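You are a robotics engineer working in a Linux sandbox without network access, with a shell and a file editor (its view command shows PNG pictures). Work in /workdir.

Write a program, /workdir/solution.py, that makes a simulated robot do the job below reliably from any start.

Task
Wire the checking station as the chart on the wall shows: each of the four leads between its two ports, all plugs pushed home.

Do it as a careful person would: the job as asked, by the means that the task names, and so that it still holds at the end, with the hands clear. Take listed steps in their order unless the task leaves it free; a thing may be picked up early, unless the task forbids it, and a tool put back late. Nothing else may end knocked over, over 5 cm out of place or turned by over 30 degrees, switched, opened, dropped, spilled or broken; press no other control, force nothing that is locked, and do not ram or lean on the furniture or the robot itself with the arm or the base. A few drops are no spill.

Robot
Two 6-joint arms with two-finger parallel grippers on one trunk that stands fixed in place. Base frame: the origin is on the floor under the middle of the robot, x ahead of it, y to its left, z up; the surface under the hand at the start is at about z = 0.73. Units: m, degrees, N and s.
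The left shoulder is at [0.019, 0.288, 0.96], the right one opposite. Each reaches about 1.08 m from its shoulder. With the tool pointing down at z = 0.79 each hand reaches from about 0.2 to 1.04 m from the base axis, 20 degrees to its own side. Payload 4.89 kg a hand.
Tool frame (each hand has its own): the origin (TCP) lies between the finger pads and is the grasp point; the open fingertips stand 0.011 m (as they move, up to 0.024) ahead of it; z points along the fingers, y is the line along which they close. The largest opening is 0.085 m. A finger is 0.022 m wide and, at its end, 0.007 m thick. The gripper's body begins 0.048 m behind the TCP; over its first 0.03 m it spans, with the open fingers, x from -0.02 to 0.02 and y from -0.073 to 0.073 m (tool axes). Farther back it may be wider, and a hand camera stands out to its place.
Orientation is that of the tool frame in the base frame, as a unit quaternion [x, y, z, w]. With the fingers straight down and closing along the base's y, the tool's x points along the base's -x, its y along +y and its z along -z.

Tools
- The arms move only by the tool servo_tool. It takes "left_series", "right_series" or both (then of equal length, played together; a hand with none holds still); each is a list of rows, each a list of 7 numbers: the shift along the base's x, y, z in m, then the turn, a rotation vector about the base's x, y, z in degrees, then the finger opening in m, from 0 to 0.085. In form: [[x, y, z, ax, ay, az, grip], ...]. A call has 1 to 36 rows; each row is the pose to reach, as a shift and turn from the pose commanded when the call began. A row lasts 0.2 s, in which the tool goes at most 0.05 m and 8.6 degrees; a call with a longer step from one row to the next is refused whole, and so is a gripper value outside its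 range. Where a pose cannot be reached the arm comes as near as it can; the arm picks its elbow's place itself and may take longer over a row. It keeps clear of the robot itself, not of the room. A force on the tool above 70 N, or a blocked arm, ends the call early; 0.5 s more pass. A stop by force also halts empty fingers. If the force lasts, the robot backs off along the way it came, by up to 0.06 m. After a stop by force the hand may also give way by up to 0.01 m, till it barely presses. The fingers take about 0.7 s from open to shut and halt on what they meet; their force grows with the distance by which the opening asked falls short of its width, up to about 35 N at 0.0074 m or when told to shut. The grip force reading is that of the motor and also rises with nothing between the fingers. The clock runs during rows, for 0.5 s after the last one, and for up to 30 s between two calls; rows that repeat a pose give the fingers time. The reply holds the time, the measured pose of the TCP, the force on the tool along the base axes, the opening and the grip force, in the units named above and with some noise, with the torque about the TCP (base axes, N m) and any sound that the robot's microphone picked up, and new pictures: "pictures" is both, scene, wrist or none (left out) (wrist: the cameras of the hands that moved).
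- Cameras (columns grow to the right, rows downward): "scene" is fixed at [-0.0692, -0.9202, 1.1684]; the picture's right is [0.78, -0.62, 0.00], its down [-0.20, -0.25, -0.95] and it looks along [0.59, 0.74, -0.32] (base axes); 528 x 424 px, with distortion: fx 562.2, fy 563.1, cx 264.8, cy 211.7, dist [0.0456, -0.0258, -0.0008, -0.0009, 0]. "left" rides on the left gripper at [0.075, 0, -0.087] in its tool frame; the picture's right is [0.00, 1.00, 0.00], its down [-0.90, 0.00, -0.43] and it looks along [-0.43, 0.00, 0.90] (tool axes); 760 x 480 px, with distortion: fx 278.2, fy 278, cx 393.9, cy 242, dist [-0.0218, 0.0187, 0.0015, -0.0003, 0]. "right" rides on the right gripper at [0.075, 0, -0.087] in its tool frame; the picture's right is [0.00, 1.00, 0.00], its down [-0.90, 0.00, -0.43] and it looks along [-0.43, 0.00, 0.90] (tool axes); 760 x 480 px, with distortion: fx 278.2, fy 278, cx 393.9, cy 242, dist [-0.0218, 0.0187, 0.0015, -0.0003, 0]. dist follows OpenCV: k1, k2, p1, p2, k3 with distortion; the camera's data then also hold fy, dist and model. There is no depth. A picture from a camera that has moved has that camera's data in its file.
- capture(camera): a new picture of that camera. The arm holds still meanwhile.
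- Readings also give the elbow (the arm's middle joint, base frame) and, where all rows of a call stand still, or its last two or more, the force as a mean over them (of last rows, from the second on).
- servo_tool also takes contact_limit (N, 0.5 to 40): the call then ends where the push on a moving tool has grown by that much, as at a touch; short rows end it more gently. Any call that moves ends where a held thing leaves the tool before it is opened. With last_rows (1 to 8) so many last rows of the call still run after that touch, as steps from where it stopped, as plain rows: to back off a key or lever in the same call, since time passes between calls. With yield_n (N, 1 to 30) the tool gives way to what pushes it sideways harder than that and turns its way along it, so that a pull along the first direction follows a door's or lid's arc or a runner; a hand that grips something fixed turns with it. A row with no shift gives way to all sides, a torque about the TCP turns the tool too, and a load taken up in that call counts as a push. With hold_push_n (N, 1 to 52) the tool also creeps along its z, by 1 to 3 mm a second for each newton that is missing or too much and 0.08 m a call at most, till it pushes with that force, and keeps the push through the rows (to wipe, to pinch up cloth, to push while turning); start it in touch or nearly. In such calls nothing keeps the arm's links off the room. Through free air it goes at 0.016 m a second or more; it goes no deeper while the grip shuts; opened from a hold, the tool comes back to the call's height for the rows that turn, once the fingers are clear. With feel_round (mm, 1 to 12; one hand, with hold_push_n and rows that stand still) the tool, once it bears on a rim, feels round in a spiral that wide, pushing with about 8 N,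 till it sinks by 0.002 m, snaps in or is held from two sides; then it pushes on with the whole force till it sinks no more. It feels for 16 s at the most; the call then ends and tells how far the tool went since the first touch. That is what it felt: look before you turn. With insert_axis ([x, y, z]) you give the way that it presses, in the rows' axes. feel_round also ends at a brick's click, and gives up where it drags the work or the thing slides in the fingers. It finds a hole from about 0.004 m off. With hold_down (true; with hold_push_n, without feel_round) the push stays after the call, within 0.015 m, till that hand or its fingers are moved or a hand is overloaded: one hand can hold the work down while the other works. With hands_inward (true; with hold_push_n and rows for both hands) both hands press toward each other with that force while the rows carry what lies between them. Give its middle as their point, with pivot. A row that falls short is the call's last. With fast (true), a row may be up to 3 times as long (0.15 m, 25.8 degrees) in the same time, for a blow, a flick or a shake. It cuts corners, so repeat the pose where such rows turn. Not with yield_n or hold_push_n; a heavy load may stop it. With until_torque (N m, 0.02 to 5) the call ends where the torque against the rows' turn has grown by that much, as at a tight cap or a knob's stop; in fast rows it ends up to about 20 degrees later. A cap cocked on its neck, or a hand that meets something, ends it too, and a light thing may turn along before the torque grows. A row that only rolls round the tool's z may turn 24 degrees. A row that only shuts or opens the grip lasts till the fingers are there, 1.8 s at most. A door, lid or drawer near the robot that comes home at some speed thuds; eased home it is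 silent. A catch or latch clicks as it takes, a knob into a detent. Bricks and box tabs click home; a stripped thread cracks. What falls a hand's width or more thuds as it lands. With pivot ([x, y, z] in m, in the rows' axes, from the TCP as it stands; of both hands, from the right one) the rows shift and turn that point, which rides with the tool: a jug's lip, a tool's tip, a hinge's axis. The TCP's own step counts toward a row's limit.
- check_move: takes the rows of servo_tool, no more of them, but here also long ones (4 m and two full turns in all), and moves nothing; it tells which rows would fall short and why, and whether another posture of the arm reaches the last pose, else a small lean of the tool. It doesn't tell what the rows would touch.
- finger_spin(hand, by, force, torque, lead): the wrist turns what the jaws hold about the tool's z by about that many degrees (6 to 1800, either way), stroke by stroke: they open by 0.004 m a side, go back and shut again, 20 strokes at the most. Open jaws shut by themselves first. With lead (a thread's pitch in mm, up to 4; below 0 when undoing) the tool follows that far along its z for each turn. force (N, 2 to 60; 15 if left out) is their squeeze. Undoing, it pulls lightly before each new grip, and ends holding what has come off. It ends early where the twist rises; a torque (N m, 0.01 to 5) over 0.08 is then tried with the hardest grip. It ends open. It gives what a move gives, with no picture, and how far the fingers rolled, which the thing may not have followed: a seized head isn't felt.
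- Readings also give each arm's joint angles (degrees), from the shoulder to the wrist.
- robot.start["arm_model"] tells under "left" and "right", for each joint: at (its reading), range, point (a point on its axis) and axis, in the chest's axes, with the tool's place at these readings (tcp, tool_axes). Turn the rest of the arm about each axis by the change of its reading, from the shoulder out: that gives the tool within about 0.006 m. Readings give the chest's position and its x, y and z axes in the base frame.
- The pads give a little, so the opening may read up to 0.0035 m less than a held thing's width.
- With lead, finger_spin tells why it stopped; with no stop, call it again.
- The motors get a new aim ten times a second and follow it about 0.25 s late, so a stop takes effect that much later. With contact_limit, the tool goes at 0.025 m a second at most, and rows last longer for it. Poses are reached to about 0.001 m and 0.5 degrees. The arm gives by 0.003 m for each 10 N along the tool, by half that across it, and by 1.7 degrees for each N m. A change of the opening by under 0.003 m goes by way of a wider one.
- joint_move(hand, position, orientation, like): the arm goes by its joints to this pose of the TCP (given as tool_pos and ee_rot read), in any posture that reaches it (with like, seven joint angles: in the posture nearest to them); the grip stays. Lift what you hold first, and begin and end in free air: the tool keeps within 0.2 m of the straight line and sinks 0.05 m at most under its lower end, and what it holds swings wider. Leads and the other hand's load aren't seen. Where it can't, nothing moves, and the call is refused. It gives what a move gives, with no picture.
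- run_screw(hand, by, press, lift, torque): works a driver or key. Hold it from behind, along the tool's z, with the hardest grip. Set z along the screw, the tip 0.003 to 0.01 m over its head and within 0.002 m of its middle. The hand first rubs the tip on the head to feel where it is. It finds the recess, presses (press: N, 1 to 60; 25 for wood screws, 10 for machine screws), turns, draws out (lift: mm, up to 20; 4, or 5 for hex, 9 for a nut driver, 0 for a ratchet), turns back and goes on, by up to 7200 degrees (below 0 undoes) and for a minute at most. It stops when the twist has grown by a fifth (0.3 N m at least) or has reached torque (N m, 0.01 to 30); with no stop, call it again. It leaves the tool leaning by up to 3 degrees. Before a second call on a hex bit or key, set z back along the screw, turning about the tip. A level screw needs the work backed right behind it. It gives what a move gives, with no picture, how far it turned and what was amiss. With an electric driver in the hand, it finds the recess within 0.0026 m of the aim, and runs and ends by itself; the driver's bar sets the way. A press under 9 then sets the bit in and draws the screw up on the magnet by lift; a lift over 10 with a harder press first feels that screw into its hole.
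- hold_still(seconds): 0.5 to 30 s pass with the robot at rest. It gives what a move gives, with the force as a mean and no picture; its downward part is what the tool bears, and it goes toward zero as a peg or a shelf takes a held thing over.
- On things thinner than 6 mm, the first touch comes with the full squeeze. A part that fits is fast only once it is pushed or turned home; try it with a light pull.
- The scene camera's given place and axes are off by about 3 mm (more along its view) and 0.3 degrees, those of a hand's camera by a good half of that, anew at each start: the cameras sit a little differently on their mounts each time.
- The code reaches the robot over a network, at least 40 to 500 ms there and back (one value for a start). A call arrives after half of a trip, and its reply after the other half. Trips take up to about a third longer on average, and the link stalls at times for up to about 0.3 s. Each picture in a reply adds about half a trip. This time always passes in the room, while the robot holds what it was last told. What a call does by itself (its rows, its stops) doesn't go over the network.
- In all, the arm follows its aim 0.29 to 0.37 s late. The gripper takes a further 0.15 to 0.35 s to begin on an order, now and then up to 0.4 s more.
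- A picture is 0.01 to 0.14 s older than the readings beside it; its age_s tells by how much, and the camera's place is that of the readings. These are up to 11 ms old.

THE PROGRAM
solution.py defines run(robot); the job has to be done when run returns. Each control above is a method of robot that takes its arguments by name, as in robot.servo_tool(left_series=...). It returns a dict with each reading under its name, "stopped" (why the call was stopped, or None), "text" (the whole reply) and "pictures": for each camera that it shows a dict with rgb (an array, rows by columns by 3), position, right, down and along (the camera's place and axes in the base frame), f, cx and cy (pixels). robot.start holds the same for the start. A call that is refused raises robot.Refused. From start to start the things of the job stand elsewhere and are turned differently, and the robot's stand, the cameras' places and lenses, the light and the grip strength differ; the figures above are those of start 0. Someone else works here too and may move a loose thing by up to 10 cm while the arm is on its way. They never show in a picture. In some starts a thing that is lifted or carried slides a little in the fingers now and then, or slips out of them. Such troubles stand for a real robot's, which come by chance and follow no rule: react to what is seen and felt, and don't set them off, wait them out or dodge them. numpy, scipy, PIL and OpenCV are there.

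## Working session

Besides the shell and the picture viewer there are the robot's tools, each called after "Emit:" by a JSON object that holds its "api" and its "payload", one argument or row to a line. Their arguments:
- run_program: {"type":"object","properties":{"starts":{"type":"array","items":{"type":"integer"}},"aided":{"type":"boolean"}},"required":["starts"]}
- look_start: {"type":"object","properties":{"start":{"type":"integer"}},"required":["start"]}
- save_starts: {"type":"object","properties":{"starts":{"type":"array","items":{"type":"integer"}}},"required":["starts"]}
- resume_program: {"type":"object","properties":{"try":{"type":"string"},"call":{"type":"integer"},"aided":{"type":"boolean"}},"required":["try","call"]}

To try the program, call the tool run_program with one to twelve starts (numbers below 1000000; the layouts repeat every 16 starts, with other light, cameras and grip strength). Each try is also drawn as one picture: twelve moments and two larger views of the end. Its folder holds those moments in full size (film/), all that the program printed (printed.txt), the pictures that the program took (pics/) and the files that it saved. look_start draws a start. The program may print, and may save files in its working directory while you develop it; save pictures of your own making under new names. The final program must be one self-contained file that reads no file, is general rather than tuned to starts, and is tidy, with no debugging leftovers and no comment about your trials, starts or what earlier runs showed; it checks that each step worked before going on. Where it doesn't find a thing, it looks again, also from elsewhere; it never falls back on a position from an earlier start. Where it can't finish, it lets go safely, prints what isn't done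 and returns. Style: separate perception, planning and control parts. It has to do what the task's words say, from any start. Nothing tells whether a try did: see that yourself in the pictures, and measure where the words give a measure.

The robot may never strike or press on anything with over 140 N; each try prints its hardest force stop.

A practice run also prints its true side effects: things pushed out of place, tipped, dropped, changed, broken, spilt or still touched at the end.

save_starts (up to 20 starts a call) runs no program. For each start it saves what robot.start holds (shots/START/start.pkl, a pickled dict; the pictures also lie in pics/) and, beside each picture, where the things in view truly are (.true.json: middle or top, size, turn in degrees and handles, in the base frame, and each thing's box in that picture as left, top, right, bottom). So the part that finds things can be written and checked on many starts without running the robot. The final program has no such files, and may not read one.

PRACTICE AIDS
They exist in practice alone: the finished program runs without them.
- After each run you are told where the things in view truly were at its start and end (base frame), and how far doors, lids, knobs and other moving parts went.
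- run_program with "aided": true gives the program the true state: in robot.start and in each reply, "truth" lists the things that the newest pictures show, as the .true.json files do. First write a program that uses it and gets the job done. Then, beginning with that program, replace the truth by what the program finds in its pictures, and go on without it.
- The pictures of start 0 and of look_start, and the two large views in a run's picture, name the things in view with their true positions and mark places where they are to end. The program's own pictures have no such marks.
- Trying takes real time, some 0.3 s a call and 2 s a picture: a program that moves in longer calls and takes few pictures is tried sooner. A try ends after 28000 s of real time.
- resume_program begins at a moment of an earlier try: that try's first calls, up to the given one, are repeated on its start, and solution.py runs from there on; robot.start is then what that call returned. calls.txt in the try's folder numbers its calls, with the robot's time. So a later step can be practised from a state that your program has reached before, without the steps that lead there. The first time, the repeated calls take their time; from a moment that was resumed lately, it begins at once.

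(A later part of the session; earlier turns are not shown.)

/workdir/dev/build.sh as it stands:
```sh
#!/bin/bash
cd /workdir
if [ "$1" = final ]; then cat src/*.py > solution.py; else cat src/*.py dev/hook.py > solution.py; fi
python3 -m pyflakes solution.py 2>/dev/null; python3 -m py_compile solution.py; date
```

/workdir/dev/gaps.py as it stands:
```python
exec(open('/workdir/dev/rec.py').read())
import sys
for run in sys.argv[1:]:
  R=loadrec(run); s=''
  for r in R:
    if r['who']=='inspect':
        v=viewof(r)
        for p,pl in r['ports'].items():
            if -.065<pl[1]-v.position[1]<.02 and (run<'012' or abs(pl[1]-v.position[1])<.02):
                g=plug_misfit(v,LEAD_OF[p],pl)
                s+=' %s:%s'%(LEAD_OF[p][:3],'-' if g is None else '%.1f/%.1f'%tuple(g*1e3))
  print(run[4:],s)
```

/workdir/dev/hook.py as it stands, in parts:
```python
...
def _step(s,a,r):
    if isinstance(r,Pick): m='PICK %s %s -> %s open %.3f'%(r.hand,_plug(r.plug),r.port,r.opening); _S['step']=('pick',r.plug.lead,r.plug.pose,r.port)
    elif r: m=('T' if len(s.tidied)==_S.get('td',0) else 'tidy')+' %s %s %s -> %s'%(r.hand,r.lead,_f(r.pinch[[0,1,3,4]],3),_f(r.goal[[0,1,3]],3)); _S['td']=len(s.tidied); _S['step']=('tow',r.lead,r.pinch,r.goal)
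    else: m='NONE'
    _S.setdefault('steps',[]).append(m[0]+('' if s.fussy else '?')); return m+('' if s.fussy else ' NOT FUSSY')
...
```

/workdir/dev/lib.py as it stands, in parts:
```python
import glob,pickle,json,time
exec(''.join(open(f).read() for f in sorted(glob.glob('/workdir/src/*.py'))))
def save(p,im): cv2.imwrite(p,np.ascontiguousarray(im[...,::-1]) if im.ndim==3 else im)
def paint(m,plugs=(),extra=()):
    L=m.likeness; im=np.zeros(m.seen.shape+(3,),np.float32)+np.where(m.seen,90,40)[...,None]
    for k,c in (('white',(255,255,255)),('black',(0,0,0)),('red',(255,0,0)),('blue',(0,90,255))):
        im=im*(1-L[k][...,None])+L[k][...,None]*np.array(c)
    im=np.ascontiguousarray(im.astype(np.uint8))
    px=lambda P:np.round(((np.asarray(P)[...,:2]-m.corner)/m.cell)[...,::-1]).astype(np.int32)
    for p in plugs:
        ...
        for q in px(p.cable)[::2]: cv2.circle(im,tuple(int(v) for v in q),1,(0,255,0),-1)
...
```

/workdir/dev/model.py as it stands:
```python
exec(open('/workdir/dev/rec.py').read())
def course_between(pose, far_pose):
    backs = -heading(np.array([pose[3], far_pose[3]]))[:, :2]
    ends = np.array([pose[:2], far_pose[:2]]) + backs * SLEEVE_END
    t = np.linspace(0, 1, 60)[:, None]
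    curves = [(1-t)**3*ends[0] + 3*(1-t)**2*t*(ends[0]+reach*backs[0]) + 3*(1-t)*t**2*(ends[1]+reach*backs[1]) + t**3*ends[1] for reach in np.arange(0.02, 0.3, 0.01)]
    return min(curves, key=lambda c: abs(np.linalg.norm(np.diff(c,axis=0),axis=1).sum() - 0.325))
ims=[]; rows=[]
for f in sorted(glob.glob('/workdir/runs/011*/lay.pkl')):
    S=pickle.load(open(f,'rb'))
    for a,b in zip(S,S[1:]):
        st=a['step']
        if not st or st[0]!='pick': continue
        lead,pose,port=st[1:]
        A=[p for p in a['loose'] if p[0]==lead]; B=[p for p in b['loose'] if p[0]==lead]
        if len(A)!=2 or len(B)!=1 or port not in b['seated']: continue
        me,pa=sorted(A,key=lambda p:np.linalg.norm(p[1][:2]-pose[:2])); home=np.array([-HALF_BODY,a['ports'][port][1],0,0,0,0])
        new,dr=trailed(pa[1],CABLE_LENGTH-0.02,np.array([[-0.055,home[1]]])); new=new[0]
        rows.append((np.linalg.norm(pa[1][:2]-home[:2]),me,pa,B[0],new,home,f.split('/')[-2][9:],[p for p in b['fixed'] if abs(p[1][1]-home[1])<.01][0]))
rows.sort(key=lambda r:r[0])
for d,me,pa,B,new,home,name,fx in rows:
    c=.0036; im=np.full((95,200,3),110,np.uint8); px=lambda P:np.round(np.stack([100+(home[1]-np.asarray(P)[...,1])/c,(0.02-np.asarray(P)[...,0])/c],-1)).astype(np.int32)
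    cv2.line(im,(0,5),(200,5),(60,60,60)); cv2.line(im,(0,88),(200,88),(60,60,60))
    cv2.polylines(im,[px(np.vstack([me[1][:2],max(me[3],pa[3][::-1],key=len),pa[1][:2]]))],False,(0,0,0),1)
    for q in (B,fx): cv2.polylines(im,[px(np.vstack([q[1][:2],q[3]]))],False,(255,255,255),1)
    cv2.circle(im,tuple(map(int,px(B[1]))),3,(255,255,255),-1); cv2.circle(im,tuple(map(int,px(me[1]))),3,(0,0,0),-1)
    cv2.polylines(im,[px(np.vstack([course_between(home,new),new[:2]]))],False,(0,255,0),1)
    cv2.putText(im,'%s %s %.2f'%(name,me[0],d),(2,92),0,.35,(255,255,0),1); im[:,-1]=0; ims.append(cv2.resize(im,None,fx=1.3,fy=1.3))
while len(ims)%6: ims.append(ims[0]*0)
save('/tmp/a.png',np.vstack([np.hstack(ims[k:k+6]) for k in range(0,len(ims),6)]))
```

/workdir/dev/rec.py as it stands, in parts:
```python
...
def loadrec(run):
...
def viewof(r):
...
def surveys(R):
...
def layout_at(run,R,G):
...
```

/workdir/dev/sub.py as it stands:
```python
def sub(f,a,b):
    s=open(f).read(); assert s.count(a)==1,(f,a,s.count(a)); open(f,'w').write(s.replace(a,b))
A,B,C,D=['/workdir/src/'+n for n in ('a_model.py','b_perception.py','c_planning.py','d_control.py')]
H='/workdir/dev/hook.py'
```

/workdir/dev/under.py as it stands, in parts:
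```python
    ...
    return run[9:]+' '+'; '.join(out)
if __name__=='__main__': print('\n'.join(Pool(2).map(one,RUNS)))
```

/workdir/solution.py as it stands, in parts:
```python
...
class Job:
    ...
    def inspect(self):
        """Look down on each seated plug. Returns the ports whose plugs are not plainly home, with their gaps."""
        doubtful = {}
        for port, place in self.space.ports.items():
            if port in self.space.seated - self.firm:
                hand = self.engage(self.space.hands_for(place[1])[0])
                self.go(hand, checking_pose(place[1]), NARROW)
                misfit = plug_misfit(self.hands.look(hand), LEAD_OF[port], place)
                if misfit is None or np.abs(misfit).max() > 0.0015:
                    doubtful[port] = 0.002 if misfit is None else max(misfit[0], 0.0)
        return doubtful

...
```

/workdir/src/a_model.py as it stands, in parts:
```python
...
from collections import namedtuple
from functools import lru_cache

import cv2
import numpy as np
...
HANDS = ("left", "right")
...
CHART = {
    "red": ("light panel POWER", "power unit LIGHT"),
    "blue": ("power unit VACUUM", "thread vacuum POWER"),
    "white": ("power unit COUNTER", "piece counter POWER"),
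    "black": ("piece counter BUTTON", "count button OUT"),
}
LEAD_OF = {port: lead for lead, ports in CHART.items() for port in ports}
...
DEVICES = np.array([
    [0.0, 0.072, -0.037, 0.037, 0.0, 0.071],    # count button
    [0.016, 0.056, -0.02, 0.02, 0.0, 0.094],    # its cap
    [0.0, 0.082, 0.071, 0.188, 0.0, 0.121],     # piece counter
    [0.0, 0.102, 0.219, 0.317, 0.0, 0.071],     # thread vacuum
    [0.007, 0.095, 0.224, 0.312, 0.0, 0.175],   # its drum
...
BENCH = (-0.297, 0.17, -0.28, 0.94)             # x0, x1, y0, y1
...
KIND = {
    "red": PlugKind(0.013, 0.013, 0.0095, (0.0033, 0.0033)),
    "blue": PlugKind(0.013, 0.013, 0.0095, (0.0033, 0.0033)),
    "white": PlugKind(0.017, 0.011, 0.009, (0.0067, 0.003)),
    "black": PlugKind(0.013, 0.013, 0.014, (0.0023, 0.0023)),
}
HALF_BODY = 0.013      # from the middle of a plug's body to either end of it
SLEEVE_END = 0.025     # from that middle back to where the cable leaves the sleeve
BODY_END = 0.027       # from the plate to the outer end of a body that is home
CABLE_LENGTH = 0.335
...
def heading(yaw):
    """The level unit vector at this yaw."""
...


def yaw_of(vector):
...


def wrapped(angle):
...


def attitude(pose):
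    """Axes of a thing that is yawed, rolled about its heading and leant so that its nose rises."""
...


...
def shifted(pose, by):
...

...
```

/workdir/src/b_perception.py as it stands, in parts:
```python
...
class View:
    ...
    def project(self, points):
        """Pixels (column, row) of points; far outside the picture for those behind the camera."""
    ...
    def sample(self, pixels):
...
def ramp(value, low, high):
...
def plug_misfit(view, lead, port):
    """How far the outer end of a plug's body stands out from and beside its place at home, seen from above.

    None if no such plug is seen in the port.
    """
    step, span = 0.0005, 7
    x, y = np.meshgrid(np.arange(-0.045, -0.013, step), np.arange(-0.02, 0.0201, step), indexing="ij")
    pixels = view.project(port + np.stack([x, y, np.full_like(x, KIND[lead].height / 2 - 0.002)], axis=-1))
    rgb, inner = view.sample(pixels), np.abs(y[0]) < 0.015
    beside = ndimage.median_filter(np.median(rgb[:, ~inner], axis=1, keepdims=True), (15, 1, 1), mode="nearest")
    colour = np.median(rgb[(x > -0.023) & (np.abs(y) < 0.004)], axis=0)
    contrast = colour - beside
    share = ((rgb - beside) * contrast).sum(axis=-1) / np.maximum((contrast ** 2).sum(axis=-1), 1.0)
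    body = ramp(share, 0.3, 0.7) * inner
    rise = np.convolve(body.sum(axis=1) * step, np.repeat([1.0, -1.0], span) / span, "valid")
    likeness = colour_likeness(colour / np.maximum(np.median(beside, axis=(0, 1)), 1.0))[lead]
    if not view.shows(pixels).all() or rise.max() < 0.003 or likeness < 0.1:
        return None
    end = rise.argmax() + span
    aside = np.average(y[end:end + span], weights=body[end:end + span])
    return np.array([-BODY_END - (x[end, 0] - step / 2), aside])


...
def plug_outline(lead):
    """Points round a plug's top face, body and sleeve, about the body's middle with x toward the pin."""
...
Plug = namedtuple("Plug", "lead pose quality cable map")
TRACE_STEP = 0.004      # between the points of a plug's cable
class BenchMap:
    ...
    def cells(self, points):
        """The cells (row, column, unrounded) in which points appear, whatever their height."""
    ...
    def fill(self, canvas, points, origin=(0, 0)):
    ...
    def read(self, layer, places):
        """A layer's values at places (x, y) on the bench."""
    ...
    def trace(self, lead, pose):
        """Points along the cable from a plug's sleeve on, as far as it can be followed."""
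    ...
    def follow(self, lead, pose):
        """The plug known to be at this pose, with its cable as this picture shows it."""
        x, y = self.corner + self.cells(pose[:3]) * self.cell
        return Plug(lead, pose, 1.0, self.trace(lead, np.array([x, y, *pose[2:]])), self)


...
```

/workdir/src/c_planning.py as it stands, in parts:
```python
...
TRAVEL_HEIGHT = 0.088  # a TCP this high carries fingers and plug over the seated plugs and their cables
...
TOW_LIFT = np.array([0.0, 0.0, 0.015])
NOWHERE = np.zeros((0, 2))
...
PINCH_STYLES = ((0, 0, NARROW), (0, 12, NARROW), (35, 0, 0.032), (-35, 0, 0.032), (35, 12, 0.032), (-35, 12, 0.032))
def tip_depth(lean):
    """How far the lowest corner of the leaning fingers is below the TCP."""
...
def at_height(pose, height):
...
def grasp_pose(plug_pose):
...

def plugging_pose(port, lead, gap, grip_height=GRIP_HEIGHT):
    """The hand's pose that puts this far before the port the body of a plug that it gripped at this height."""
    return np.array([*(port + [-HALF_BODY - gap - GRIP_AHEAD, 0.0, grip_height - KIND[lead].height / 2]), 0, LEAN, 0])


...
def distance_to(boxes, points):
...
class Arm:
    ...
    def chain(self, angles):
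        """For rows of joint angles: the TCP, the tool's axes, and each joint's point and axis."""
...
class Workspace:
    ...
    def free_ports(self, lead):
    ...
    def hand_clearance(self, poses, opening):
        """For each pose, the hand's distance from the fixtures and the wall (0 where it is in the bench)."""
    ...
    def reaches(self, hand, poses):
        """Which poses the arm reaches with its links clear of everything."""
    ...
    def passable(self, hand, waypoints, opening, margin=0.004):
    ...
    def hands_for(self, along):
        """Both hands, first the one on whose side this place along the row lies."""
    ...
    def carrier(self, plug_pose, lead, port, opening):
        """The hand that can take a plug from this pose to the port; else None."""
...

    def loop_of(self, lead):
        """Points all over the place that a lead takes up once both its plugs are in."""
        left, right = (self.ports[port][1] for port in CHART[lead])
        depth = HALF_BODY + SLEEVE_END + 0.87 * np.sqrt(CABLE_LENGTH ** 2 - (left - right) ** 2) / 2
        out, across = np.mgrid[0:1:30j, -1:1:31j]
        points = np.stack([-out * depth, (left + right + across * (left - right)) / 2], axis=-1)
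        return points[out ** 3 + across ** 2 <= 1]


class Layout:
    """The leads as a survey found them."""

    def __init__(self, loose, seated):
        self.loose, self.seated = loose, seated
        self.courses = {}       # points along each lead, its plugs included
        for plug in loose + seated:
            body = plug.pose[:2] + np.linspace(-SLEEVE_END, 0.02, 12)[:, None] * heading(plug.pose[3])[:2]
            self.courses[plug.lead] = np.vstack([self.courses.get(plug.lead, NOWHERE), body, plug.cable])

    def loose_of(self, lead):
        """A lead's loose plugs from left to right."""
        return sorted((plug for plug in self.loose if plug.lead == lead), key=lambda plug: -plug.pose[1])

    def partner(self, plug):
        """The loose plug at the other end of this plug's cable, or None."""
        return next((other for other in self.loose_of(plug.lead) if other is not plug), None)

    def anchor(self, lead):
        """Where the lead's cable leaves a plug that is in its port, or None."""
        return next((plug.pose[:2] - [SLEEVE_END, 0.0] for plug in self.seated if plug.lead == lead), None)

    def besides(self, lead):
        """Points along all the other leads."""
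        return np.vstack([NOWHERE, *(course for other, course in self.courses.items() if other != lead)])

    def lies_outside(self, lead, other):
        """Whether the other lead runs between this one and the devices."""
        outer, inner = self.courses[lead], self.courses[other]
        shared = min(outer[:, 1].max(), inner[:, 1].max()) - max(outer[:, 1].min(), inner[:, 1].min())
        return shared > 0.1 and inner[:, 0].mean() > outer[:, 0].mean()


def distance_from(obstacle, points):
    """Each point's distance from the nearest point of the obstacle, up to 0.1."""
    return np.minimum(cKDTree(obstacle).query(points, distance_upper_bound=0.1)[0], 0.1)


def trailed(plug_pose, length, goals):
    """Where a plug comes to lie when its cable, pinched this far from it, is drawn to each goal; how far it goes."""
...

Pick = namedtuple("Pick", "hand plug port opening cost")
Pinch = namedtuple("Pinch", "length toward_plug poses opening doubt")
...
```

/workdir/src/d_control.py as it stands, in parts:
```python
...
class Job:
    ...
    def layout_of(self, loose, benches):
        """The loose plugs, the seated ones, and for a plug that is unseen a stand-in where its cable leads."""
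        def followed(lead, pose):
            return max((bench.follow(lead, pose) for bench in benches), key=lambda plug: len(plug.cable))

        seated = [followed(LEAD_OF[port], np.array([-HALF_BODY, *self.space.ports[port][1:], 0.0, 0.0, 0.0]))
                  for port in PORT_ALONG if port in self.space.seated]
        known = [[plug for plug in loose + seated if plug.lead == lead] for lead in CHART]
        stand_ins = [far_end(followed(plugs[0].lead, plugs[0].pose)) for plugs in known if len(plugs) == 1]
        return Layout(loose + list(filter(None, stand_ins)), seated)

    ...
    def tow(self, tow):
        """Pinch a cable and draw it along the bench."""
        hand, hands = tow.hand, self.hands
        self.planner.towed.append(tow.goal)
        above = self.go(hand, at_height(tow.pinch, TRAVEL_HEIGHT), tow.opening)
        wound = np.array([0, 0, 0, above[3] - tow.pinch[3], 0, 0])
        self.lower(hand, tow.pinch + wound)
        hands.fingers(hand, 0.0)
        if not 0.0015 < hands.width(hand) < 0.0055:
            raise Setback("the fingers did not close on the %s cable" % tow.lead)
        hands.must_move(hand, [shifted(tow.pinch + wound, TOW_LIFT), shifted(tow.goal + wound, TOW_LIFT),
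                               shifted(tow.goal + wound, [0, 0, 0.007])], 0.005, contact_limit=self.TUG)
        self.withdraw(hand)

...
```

View /tmp/a.png

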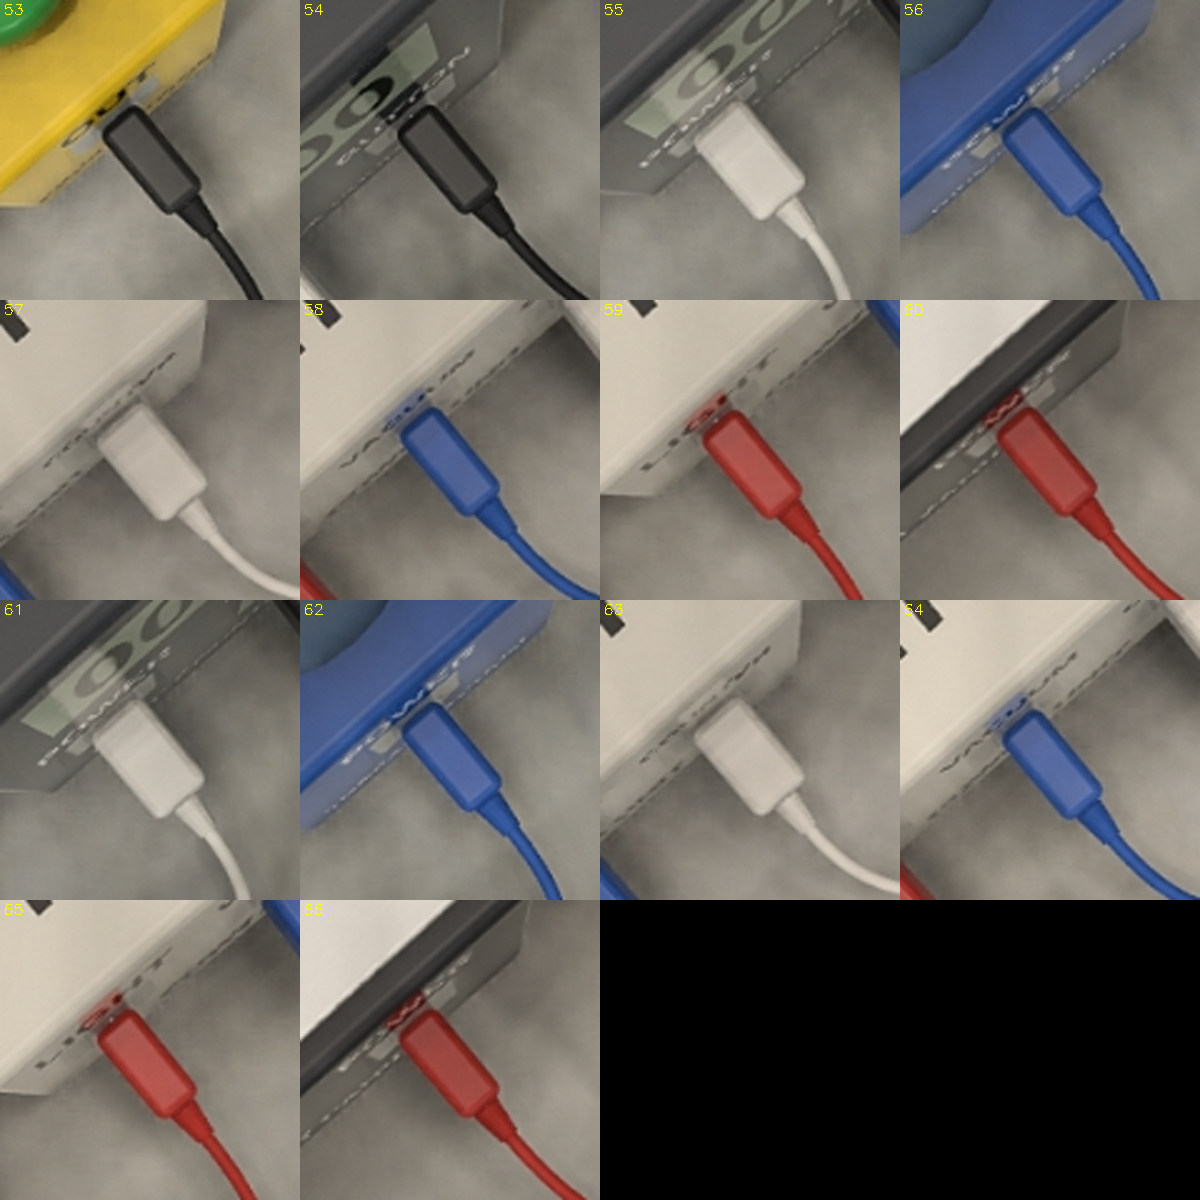

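```bash
cd /workdir; export OMP_NUM_THREADS=1; rm -rf /tmp/src_v2; cp -r src /tmp/src_v2; cat > /tmp/e.py <<'E'
exec(open('/workdir/dev/sub.py').read())
s=open(C).read()
a=s.index('    def loop_of(self, lead):'); b=s.index('class Layout:')
s=s[:a].rstrip()+'\n\n\n'+s[b:]
a=s.index('class Layout:'); b=s.index('def distance_from(')
s=s[:a]+'''class Layout:
    """The leads as a survey found them."""

    def __init__(self, loose, seated):
        self.loose, self.seated = loose, seated
        self.courses = {lead: NOWHERE for lead in CHART}    # points along each lead, its plugs included
        for plug in loose + seated:
            self.courses[plug.lead] = np.vstack([self.courses[plug.lead], spine(plug.pose), plug.cable])
        self.under = frozenset((plug.lead, other) for plug in loose for other in plug.map.leads_over(plug)
                               if distance_from(self.courses[other], plug.cable).min() < 0.02)

    def loose_of(self, lead):
        """A lead's loose plugs from left to right."""
        return sorted((plug for plug in self.loose if plug.lead == lead), key=lambda plug: -plug.pose[1])

    def partner(self, plug):
        """The loose plug at the other end of this plug's cable, or None."""
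        return next((other for other in self.loose_of(plug.lead) if other is not plug), None)

    def anchor(self, lead):
        """Where the lead's cable leaves a plug that is in its port, or None."""
        return next((plug.pose[:2] - [SLEEVE_END, 0.0] for plug in self.seated if plug.lead == lead), None)

    def besides(self, lead):
        """Points along all the other leads."""
        return np.vstack([course for other, course in self.courses.items() if other != lead])

    def is_apart(self, lead, points):
        """Whether the other leads keep off these points, by more where they may hang in the air."""
        return all(distance_from(course, points).min() > (0.013 if self.anchor(other) is None else 0.025)
                   for other, course in self.courses.items() if other != lead)


def spine(plug_pose, back=SLEEVE_END, ahead=0.02):
    """Points along a plug's axis."""
    return plug_pose[:2] + np.linspace(-back, ahead, 12)[:, None] * heading(plug_pose[3])[:2]


'''+s[b:]
a=s.index('Pick = namedtuple(')
s=s[:a]+'''def course_between(pose, far_pose):
    """Points along a lead whose plugs lie at these poses: a curve as long as the cable that leaves both backward."""
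    backs = -heading(np.array([pose[3], far_pose[3]]))[:, :2]
    ends = np.array([pose[:2], far_pose[:2]]) + backs * SLEEVE_END
    part = np.linspace(0.0, 1.0, 70)[:, None]
    weights = np.hstack([(1 - part) ** 3, 3 * (1 - part) ** 2 * part, 3 * (1 - part) * part ** 2, part ** 3])
    curves = np.array([weights @ [ends[0], *(ends + bulge * backs), ends[1]] for bulge in np.arange(0.02, 0.3, 0.01)])
    lengths = np.linalg.norm(np.diff(curves, axis=1), axis=2).sum(axis=1)
    return np.vstack([spine(pose), curves[np.abs(lengths - 0.97 * CABLE_LENGTH).argmin()], spine(far_pose)])


Lie = namedtuple("Lie", "course loose")


class Forecast:
    """Foresees how the leads come to lie as their plugs go in, and how much they hinder each other on the way.

    A state is the set of ports that were served, with the pairs of leads of which the first passes under the second.
    """

    def __init__(self, layout, places, plugs):
        self.layout, self.places, self.plugs = layout, places, plugs
        self.lie, self.trouble_left = lru_cache(None)(self.lie), lru_cache(None)(self.trouble_left)

    def lie(self, lead, served):
        """The lead's course and the poses of its loose plugs, by port, once these ports of it are served."""
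        loose = {port: self.plugs[port].pose for port in CHART[lead] if port in self.plugs and port not in served}
        if not served:
            return Lie(self.layout.courses[lead], loose)
        for port, pose in loose.items():
            bend = self.places[min(served)][:2] - [0.11, 0.0]
            loose[port] = trailed(pose, CABLE_LENGTH - 0.075, bend[None])[0][0]
        return Lie(course_between(*(loose.get(port, home_pose(self.places[port])) for port in CHART[lead])), loose)

    def lie_at(self, lead, served):
        return self.lie(lead, served.intersection(CHART[lead]))

    def hooks(self, port, served, under):
        """The leads that this plug's cable passes under and would be carried over."""
        lead = LEAD_OF[port]
        way = np.linspace(self.lie_at(lead, served).loose[port][:2], self.places[port][:2] - [0.04, 0.0], 50)
        return [other for lower, other in under
                if lower == lead and distance_from(self.lie_at(other, served).course, way).min() < 0.008]

    def serve(self, port, served, under):
        """The trouble that it is to serve this port in a state, and the state after it."""
        lead = LEAD_OF[port]
        before, after = self.lie_at(lead, served), self.lie_at(lead, served | {port})
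        trouble = 0.75 * len(self.hooks(port, served, under))
        for far_port, pose in after.loose.items():
            slack = max(0.22 - np.linalg.norm(pose[:2] - self.places[port][:2]), 0.0)
            trouble += 4.0 * slack * (1.0 + 2.0 * ramp(BENCH[0] - pose[0], -0.14, -0.06))   # it is shoved or twisted
            trouble += 0.5 * (ramp(pose[0], -0.1, -0.05) - ramp(before.loose[far_port][0], -0.1, -0.05))
        for other in CHART.keys() - {lead}:
            course, loose = self.lie_at(other, served)
            beneath = (lead, other) in under
            near = 1.0 - ramp(distance_from(course, before.loose[port][:2]), 0.012, 0.055)
            trouble += near * (1.0 if beneath or len(loose) < 2 else 0.5) + 0.25 * beneath
            if distance_from(course, after.course).min() > 0.01:
                under = under - {(lead, other), (other, lead)}
            elif not beneath:
                under = under | {(other, lead)}
        return trouble, served | {port}, under

    def trouble_left(self, served, under):
        """The least trouble with which the other ports can be served."""
        return min((self.trouble_from(port, served, under) for port in self.plugs.keys() - served), default=0.0)

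    def trouble_from(self, port, served, under):
        """The least trouble that is left if this port is served next."""
        trouble, *state = self.serve(port, served, under)
        return trouble + self.trouble_left(*state)


Pick = namedtuple("Pick", "hand plug port opening")
Pinch = namedtuple("Pinch", "length toward_plug poses opening doubt")
TowOption = namedtuple("TowOption", "pinch goal turn effort pose far_pose course")
Tow = namedtuple("Tow", "hand lead pinch goal opening")


class Planner:
    """Chooses the next step: a plug to take to its port, or a cable to draw so that its plug can be taken."""

    def __init__(self, space):
        self.space = space
        self.layout = None
        self.missed = []        # poses of plugs at which a grip failed
        self.towed = []         # the tows that were tried
        self.fussy = True       # whether the fingers must have bare bench to come down on

    # ---- taking a plug to its port -------------------------------------------------------------------

    def is_bare(self, bench, layer, place, yaw, along, across):
        """Whether a layer of the map shows nothing in two strips on both sides of a place on the bench."""
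        a, b = np.meshgrid(np.arange(along[0], along[1], 0.0015), np.arange(across[0], across[1], 0.0015))
        worst = 0.0
        for side in (-1, 1):
            spots = place[:2] + a[..., None] * heading(yaw)[:2] + side * b[..., None] * heading(yaw + 90)[:2]
            worst = max(worst, np.sort(bench.read(layer, spots).ravel())[-12:].mean())
        return worst < 0.58 or not self.fussy

    def opening_for(self, plug):
        """The widest opening at which the fingers come down beside the plug on nothing; else None."""
        if self.fussy and not self.layout.is_apart(plug.lead, spine(plug.pose, 0.014, 0.004)):
            return None
        outline = np.zeros(plug.map.seen.shape, np.uint8)
        for points in plug_outline(plug.lead)[1:]:
            plug.map.fill(outline, plug.pose[:3] + points @ attitude(plug.pose).T)
        own = ndimage.distance_transform_edt(outline == 0) * plug.map.cell < 0.0045
        layer = np.where(own, plug.map.others(plug.lead) * (outline > 0), plug.map.occupied)
        grasp, half = grasp_pose(plug.pose), KIND[plug.lead].width / 2
        for play in (0.006, 0.004):
            opening = 2 * (half + play)
            descent = np.array([grasp, at_height(grasp, 0.05), at_height(grasp, TRAVEL_HEIGHT)])
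            if self.space.hand_clearance(descent, opening).min() > 0.004 and self.is_bare(
                    plug.map, layer, plug.pose, plug.pose[3], (-0.018, 0.01), (0.0, half + play + 0.009)):
                return opening
        return None

    def plugs_by_port(self):
        """The loose plug for each empty port: a lead's left plug goes to its left port."""
        chosen = {}
        for lead in CHART:
            plugs, ports = self.layout.loose_of(lead), self.space.free_ports(lead)
            if 0 < len(plugs) < len(ports) and plugs[0].pose[1] < plugs[0].cable[-1][1]:
                ports = ports[1:]
            chosen.update(zip(ports, plugs))
        return chosen

    def misses(self, plug):
        return sum(np.linalg.norm(old[:2] - plug.pose[:2]) < 0.012 for old in self.missed)

    def pick(self, plug, port):
        """How to take this plug to its port; else None."""
        on_bench = plug.quality > 0 and plug.pose[0] > BENCH[0]
        opening = on_bench and (self.misses(plug) < 2 or not self.fussy) and self.opening_for(plug)
        hand = opening and self.space.carrier(plug.pose, plug.lead, port, opening)
        return Pick(hand, plug, port, opening) if hand else None

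    # ---- drawing a cable along the bench -------------------------------------------------------------

    def pinches(self, plug, longest):
        """Up to ten places on a plug's cable, no farther from it than this, where the fingers can pinch it."""
        cable, bench, others = plug.cable, plug.map, plug.map.others(plug.lead)
        found = []
        for k in range(4, min(len(cable) - 4, int(longest / TRACE_STEP)), 2):
            yaw = yaw_of(cable[k - 3] - cable[k + 3])
            bend = wrapped(yaw_of(cable[k + 3] - cable[k]) - yaw_of(cable[k] - cable[k - 3]))
            if (abs(bend) > 35 or (self.fussy and not self.layout.is_apart(plug.lead, cable[k - 1:k + 2]))
                    or not self.is_bare(bench, bench.occupied, cable[k], yaw, (-0.014, 0.014), (0.008, 0.02))
                    or not self.is_bare(bench, others, cable[k], yaw, (-0.014, 0.014), (0.0, 0.008))):
                continue
            for rank, (askew, lean, opening) in enumerate(PINCH_STYLES):
                poses = np.array([[*cable[k], tip_depth(lean) + 0.0008, hand_yaw, lean, 0.0] for hand_yaw in
                                  sorted(wrapped(yaw + askew + np.array([0.0, 180.0])), key=abs)])
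                poses = poses[self.space.hand_clearance(poses, opening) > 0.0045]
                if len(poses):
                    found.append(Pinch(k * TRACE_STEP, yaw, poses, opening, 0.06 * rank))
                    break
        return [found[k] for k in np.unique(np.linspace(0, len(found) - 1, min(len(found), 10)).astype(int))]

    def awkwardness(self, lead, poses):
        """For each pose that a plug might come to, how far it would be from lying handy (0 is best)."""
        grasps = np.array([grasp_pose(pose) for pose in poses])
        reached = np.any([self.space.reaches(hand, grasps) for hand in HANDS], axis=0)
        tips = poses[:, :3] + heading(poses[:, 3]) * 0.03
        return (1.0 - ramp(self.space.hand_clearance(grasps, 0.025), 0.0, 0.03)
                + 0.5 - 0.5 * ramp(distance_to(DEVICES, tips), 0.0, 0.05)
                + 0.7 - 0.7 * ramp(distance_from(self.layout.besides(lead), poses[:, :2]), 0.015, 0.045)
                + 2.0 * ramp(BENCH[0] - poses[:, 0], -0.09, -0.03) + 1.0 * ~reached)

    def crowding(self, lead, courses):
        """For each course that a lead might take, how much it runs across or along the others."""
        near = 1.0 - ramp(distance_from(self.layout.besides(lead), courses), 0.008, 0.03)
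        return 0.3 * near.max(axis=-1) + near.mean(axis=-1)

    def tow_options(self, plug):
        """The tows that move a plug, keep a free lead off the bench's edge and do not draw a plugged one taut."""
        anchor, partner = self.layout.anchor(plug.lead), self.layout.partner(plug)
        ways = heading(np.arange(0.0, 360.0, 22.5))[:, :2]
        shifts = np.vstack([ways * distance for distance in (0.04, 0.07, 0.1, 0.13, 0.16, 0.2, 0.24)])
        corner = [BENCH[0] + (0.08 if anchor is None else 0.02), BENCH[2] + 0.08]
        options = []
        for pinch in self.pinches(plug, CABLE_LENGTH - (0.0 if anchor is None else 0.14)):
            goals, rest = pinch.poses[0, :2] + shifts, CABLE_LENGTH - pinch.length
            poses, drawn = trailed(plug.pose, pinch.length, goals)
            far_poses = trailed(partner.pose, rest, goals)[0] if partner else [None] * len(goals)
            far_ends = far_poses[:, :2] if partner else [plug.cable[-1] if anchor is None else anchor] * len(goals)
            turns = wrapped(yaw_of(poses[:, :2] - goals) - pinch.toward_plug) * (1 - ramp(pinch.length, 0.05, 0.11))
            efforts = pinch.doubt + 1.5 * (pinch.length + np.linalg.norm(shifts, axis=1)) + 0.003 * np.abs(turns)
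            allowed = (drawn > 0.025) & ((goals > corner) & (goals < [-0.06, BENCH[3] - 0.08])).all(axis=1)
            if anchor is not None:      # a cable that is left too slack springs back
                slack = rest - np.linalg.norm(goals - anchor, axis=1)
                efforts += 4.0 * np.maximum(slack - 0.065, 0.0)
                allowed &= slack > 0.04
            for old in self.towed:
                efforts += 0.5 * (np.linalg.norm(goals - old.goal[:2], axis=1) < 0.03)
            for k in np.flatnonzero(allowed):
                course = np.vstack([np.linspace(goals[k], end, 24) for end in (poses[k, :2], far_ends[k])])
                options.append(TowOption(pinch, goals[k], turns[k], efforts[k], poses[k], far_poses[k], course))
        return options

    def tow(self, plug):
        """How to draw a plug by its cable till it lies handy; else None."""
        lead, options = plug.lead, self.tow_options(plug)
        if not options:
            return None
        costs = self.crowding(lead, np.array([option.course for option in options]))
        costs += [option.effort for option in options]
        costs += self.awkwardness(lead, np.array([option.pose for option in options]))
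        if self.layout.partner(plug):
            costs += 0.6 * self.awkwardness(lead, np.array([option.far_pose for option in options]))
        return next(filter(None, (self.feasible_tow(lead, options[k]) for k in np.argsort(costs)[:60])), None)

    def feasible_tow(self, lead, option):
        """The hand and the poses that carry out an option; else None."""
        for hand in self.space.hands_for(option.goal[1]):
            for start in option.pinch.poses:
                end = np.array([*option.goal, start[2], start[3] + option.turn, *start[4:]])
                waypoints = [at_height(start, TRAVEL_HEIGHT), start, shifted(start, TOW_LIFT), shifted(end, TOW_LIFT),
                             end, at_height(end, TRAVEL_HEIGHT)]
                if self.space.passable(hand, waypoints, option.pinch.opening):
                    return Tow(hand, lead, start, end, option.pinch.opening)
        return None

    # ---- the order of the work -----------------------------------------------------------------------

    def is_cornered(self, plug):
        """Whether a plug lies too near the devices for the hand."""
        return self.space.hand_clearance(grasp_pose(plug.pose)[None], 0.021)[0] <= 0.004

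    def is_trapped(self, port, forecast):
        """Whether this port's plug would hook its cable round a plugged lead, unless it is first drawn out."""
        hooked = forecast.hooks(port, frozenset(), self.layout.under)
        tows = sum(old.lead == LEAD_OF[port] for old in self.towed)
        return self.fussy and tows < 3 and any(self.layout.anchor(other) is not None for other in hooked)

    def best_step(self, plugs, forecast):
        """Cornered plugs are drawn out first; then plugs go in, in the order that promises the least trouble."""
        def cost(port):
            plug = plugs[port]
            trouble = forecast.trouble_from(port, frozenset(), self.layout.under)
            return trouble + 0.3 * self.misses(plug) - 0.5 * plug.pose[0]

        innermost = sorted(plugs.values(), key=lambda plug: -plug.pose[0])
        steps = chain((self.tow(plug) for plug in innermost if self.is_cornered(plug)),
                      (self.pick(plugs[port], port) for port in sorted(plugs, key=cost)
                       if not self.is_trapped(port, forecast)),
                      (self.tow(plug) for plug in innermost if not self.is_cornered(plug)))
        return next(filter(None, steps), None)

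    def next_step(self, layout):
        """A Pick or a Tow, or None. Only if nothing else is left, the fingers may come down close to other things."""
        self.layout = layout
        plugs = self.plugs_by_port()
        forecast = Forecast(layout, self.space.ports, plugs)
        for self.fussy in (True, False):
            step = self.best_step(plugs, forecast)
            if step:
                return step
        return None
'''
s=s.replace('''def plugging_pose(''','''def home_pose(port):
    """The pose of a plug that is home in the port at this place."""
    return np.array([port[0] - HALF_BODY, port[1], port[2], 0.0, 0.0, 0.0])


def plugging_pose(''',1)
open(C,'w').write(s)
sub(A,'from functools import lru_cache\n','from functools import lru_cache\nfrom itertools import chain\n')
sub(B,'''        """The plug known to be at this pose, with its cable as this picture shows it."""
        x, y = self.corner + self.cells(pose[:3]) * self.cell
        return Plug(lead, pose, 1.0, self.trace(lead, np.array([x, y, *pose[2:]])), self)
''','''        """The plug known to be at this pose, with its cable, which sinks from there to the bench."""
        x, y = self.corner + self.cells(pose[:3]) * self.cell
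        cable, eye = self.trace(lead, np.array([x, y, *pose[2:]])), self.view.position
        raised = (pose[2] - self.LEVEL) * np.exp(-(np.arange(len(cable)) * TRACE_STEP / 0.15) ** 2)
        return Plug(lead, pose, 1.0, cable + (eye[:2] - cable) * raised[:, None] / (eye[2] - self.LEVEL), self)

    def leads_over(self, plug):
        """The leads that are seen to pass over a plug's cable."""
        points = np.linspace(plug.cable[:-1], plug.cable[1:], 4, endpoint=False).reshape(-1, 2)
        own = self.read(self.likeness[plug.lead], points)
        return [lead for lead, layer in self.likeness.items() if (self.read(layer, points) - own > 0.5).any()]
''')
sub(B,'''    aside = np.average(y[end:end + span], weights=body[end:end + span])
    return np.array([-BODY_END - (x[end, 0] - step / 2), aside])''','''    edges = np.repeat([-1.0, 1.0, 0.0, 1.0, -1.0], [4, 4, round(KIND[lead].width / step) - 8, 4, 4])
    fit = ndimage.convolve1d(share[end + 2:end + 12].mean(axis=0), edges, mode="nearest")
    return np.array([-BODY_END - (x[end, 0] - step / 2), y[0, fit.argmax()] + step / 2])''')
sub(D,'''        seated = [followed(LEAD_OF[port], np.array([-HALF_BODY, *self.space.ports[port][1:], 0.0, 0.0, 0.0]))
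                  for port in PORT_ALONG if port in self.space.seated]
''','''        seated = [followed(LEAD_OF[port], home_pose(place))
                  for port, place in self.space.ports.items() if port in self.space.seated]
        seated = [plug if self.space.free_ports(plug.lead) else plug._replace(cable=plug.cable[:50]) for plug in seated]
''')
sub(D,'self.planner.towed.append(tow.goal)','self.planner.towed.append(tow)')
sub(H,"m=('T' if len(s.tidied)==_S.get('td',0) else 'tidy')+' %s","m='T %s")
sub(H," _S['td']=len(s.tidied);","")
E
python /tmp/e.py; python dev/gaps.py 012_start17 012_start19 012_start24 012_start29 012_start31 2>&1 | cut -c1-200
cat > dev/plan.py <<'E'
# dev/plan.py cols run:survey ... : what the present planner would do
import sys
from multiprocessing import Pool
exec(open('/workdir/dev/rec.py').read())
def one(a):
    run,g=a.split(':'); R=loadrec(run); G=surveys(R)[int(g)]; space,L=layout_at(run,R,G); P=Planner(space); t=time.time(); st=P.next_step(L); t=time.time()-t
    c=.0021; x,y=np.meshgrid(np.arange(.06,-.33,-c),np.arange(.88,-.22,-c),indexing='ij'); im=np.zeros(x.shape+(3,),np.uint8)
    for i in G[:2]:
        v=viewof(R[i]); raw=v.sample(v.project(np.stack([x,y,x*0+.003],-1))).clip(0,255).astype(np.uint8)
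        m=(y>.345)==(R[i]['hand']=='left'); im[m]=raw[m]
    px=lambda p:(int((.88-p[1])/c),int((.06-p[0])/c))
    if isinstance(st,Tow):
        cv2.arrowedLine(im,px(st.pinch),px(st.goal),(255,0,255),1,tipLength=.1)
        p=max(L.loose_of(st.lead),key=lambda e:len(e.cable)); k=np.linalg.norm(p.cable-st.pinch[:2],axis=1).argmin()*TRACE_STEP
        for q,l in ((p,k),(L.partner(p),CABLE_LENGTH-k)):
            if q: cv2.line(im,px(st.goal),px(trailed(q.pose,l,st.goal[None,:2])[0][0]),(0,255,255),1)
    elif st: cv2.circle(im,px(st.plug.pose),12,(0,255,0),1)
    plugs=P.plugs_by_port(); F=Forecast(L,space.ports,plugs); s=(frozenset(),L.under); txt=''; n=0
    while len(s[0])<len(plugs):
        p=min(plugs.keys()-s[0],key=lambda p:F.trouble_from(p,*s)-.5*plugs[p].pose[0]); tr,*s=F.serve(p,*s); n+=1
        cv2.putText(im,str(n)+(' %.1f'%tr if tr>.1 else ''),tuple(np.add(px(plugs[p].pose),(-4,20))),0,.42,(255,255,0),1)
    cv2.putText(im,'%s %.1fs %s %s'%(a[4:],t,' '.join(a[:3]+'<'+b[:3] for a,b in L.under),('' if P.fussy else '?')+(' l%d o%d'%(st.pinch[4],st.opening*1e3) if isinstance(st,Tow) else '')),(3,im.shape[0]-4),0,.42,(255,255,0),1)
    return im
if __name__=='__main__':
    cols=int(sys.argv[1]); ims=Pool(2).map(one,sys.argv[2:])
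    while len(ims)%cols: ims.append(ims[0]*0)
    save('/tmp/a.png',np.vstack([np.hstack(ims[k:k+cols]) for k in range(0,len(ims),cols)]))
E
python dev/plan.py 3 011_start16:0 011_start1:0 012_start18:0 012_start19:0 012_start20:0 011_start5:0 009_start6:0 011_start7:0 011_start8:0 011_start9:0 011_start10:0 011_start11:0 011_start12:0 011_start13:0 011_start14:0 011_start15:0 012_start29:9 012_start29:2 && echo ok
```

```text
start17  bla:0.2/1.8 bla:0.2/1.8 whi:0.7/1.8 blu:0.7/1.8 whi:0.7/2.3 blu:0.2/-0.2 red:- red:-0.3/-0.2 bla:0.7/1.8 bla:0.2/2.3 blu:0.7/-0.7 red:0.2/-0.2
start19  bla:0.2/-0.7 bla:0.2/-0.7 whi:0.2/-0.2 blu:0.7/-0.7 whi:-0.8/0.3 blu:-0.3/0.8 red:-0.3/0.8 red:-0.8/0.8 whi:-0.3/-0.7 blu:0.7/-0.7 whi:-0.8/0.8 blu:-0.3/0.8 red:-0.3/0.8 red:-0.3/0.8
start24  whi:-0.3/0.8 blu:0.2/0.3 whi:0.2/-0.7 blu:0.7/-0.7 red:0.2/-0.7 red:0.2/-0.7 whi:-0.3/0.8 blu:-0.3/0.8 whi:-0.3/-0.7 blu:0.7/-0.7 red:0.2/-0.7 red:-0.3/-1.2 whi:-0.3/0.8 blu:0.2/0.3 whi:0.2/-
start29  bla:0.2/0.8 bla:-0.8/0.3 whi:- blu:0.7/0.8 whi:- blu:10.7/3.3 red:0.7/-0.2 red:0.7/-0.2 bla:0.2/0.8 bla:-0.3/0.3 whi:-0.3/1.3 blu:0.2/0.8 whi:- blu:0.7/-0.2 red:1.2/-0.2 red:1.2/-0.2 bla:-0.3
start31  bla:0.7/-0.7 bla:0.2/-0.7 whi:0.2/-0.2 blu:0.7/-0.7 whi:0.2/0.3 blu:0.2/0.8 red:0.2/0.3 red:-0.3/0.3 whi:0.2/-0.2 blu:0.2/-0.7 whi:0.2/0.3 blu:0.2/0.8 red:0.2/0.3 red:0.2/0.3
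ok
```

View /tmp/a.png

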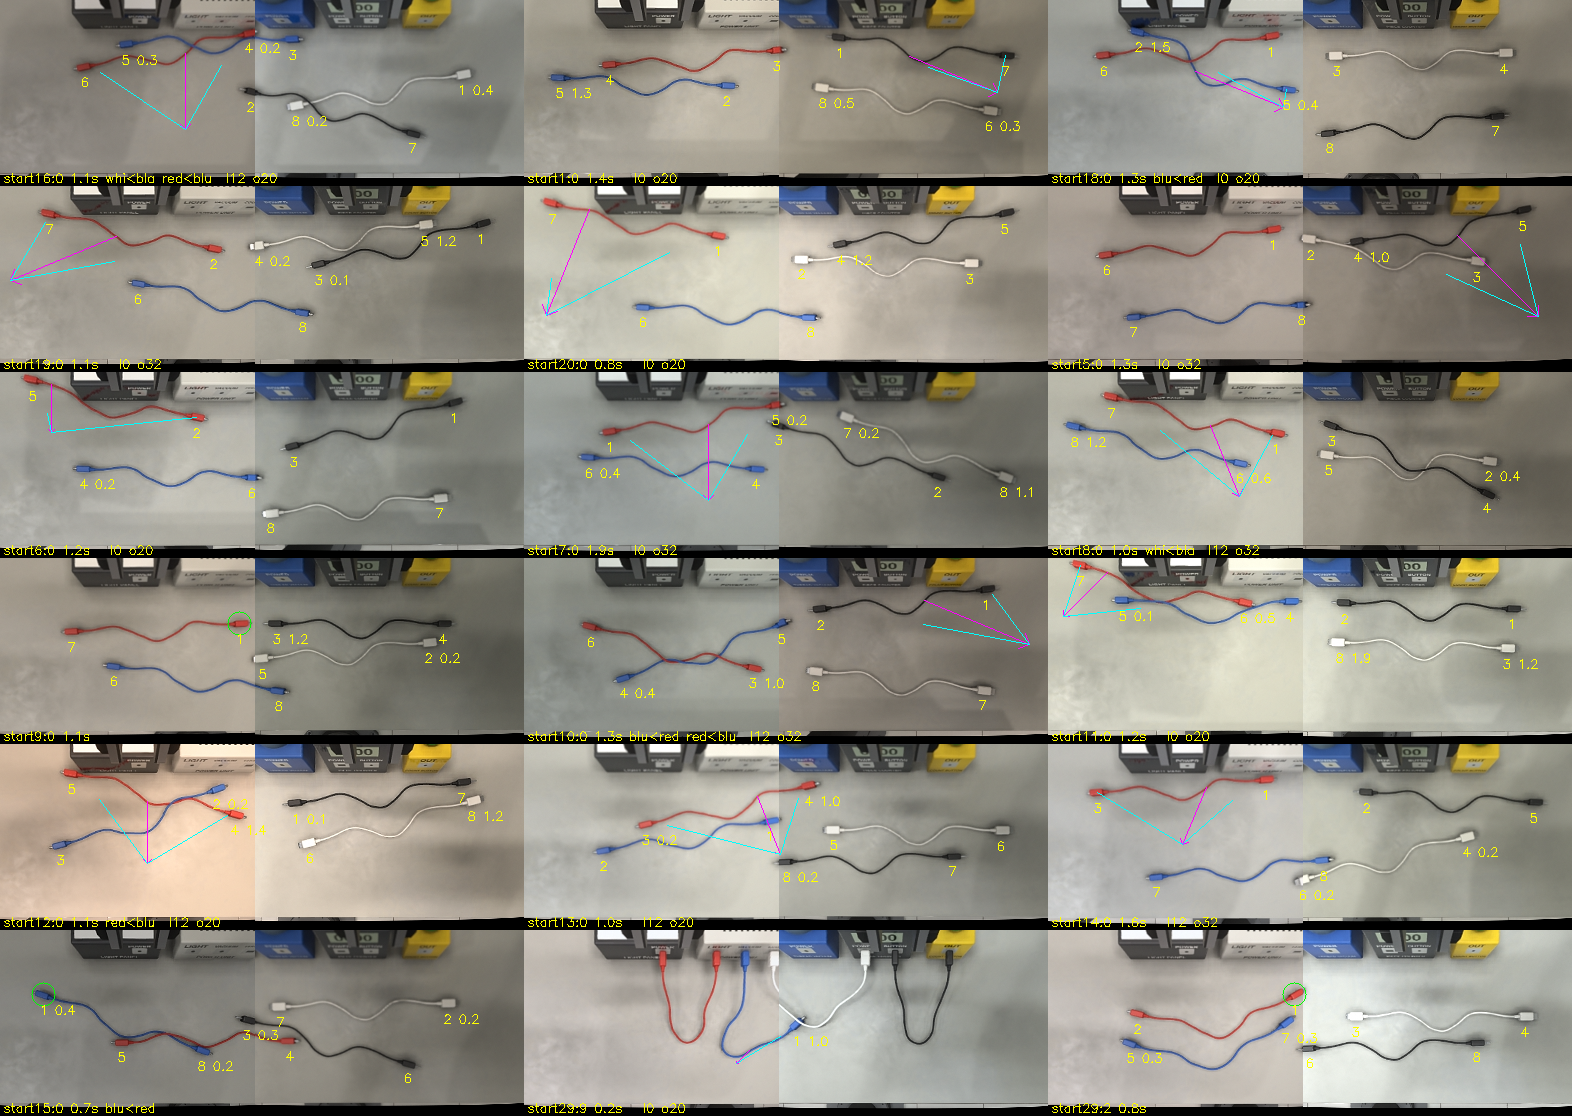

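```bash
cd /workdir; cat > /tmp/e.py <<'E'
exec(open('/workdir/dev/sub.py').read())
sub(D,"if misfit is None or np.abs(misfit).max() > 0.0015:","if misfit is None or abs(misfit[0]) > 0.0015 or abs(misfit[1]) > 0.0025:")
E
python /tmp/e.py; dev/build.sh; python -c "import ast;ast.parse(open('solution.py').read())"
```

```text
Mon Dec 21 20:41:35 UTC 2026
```

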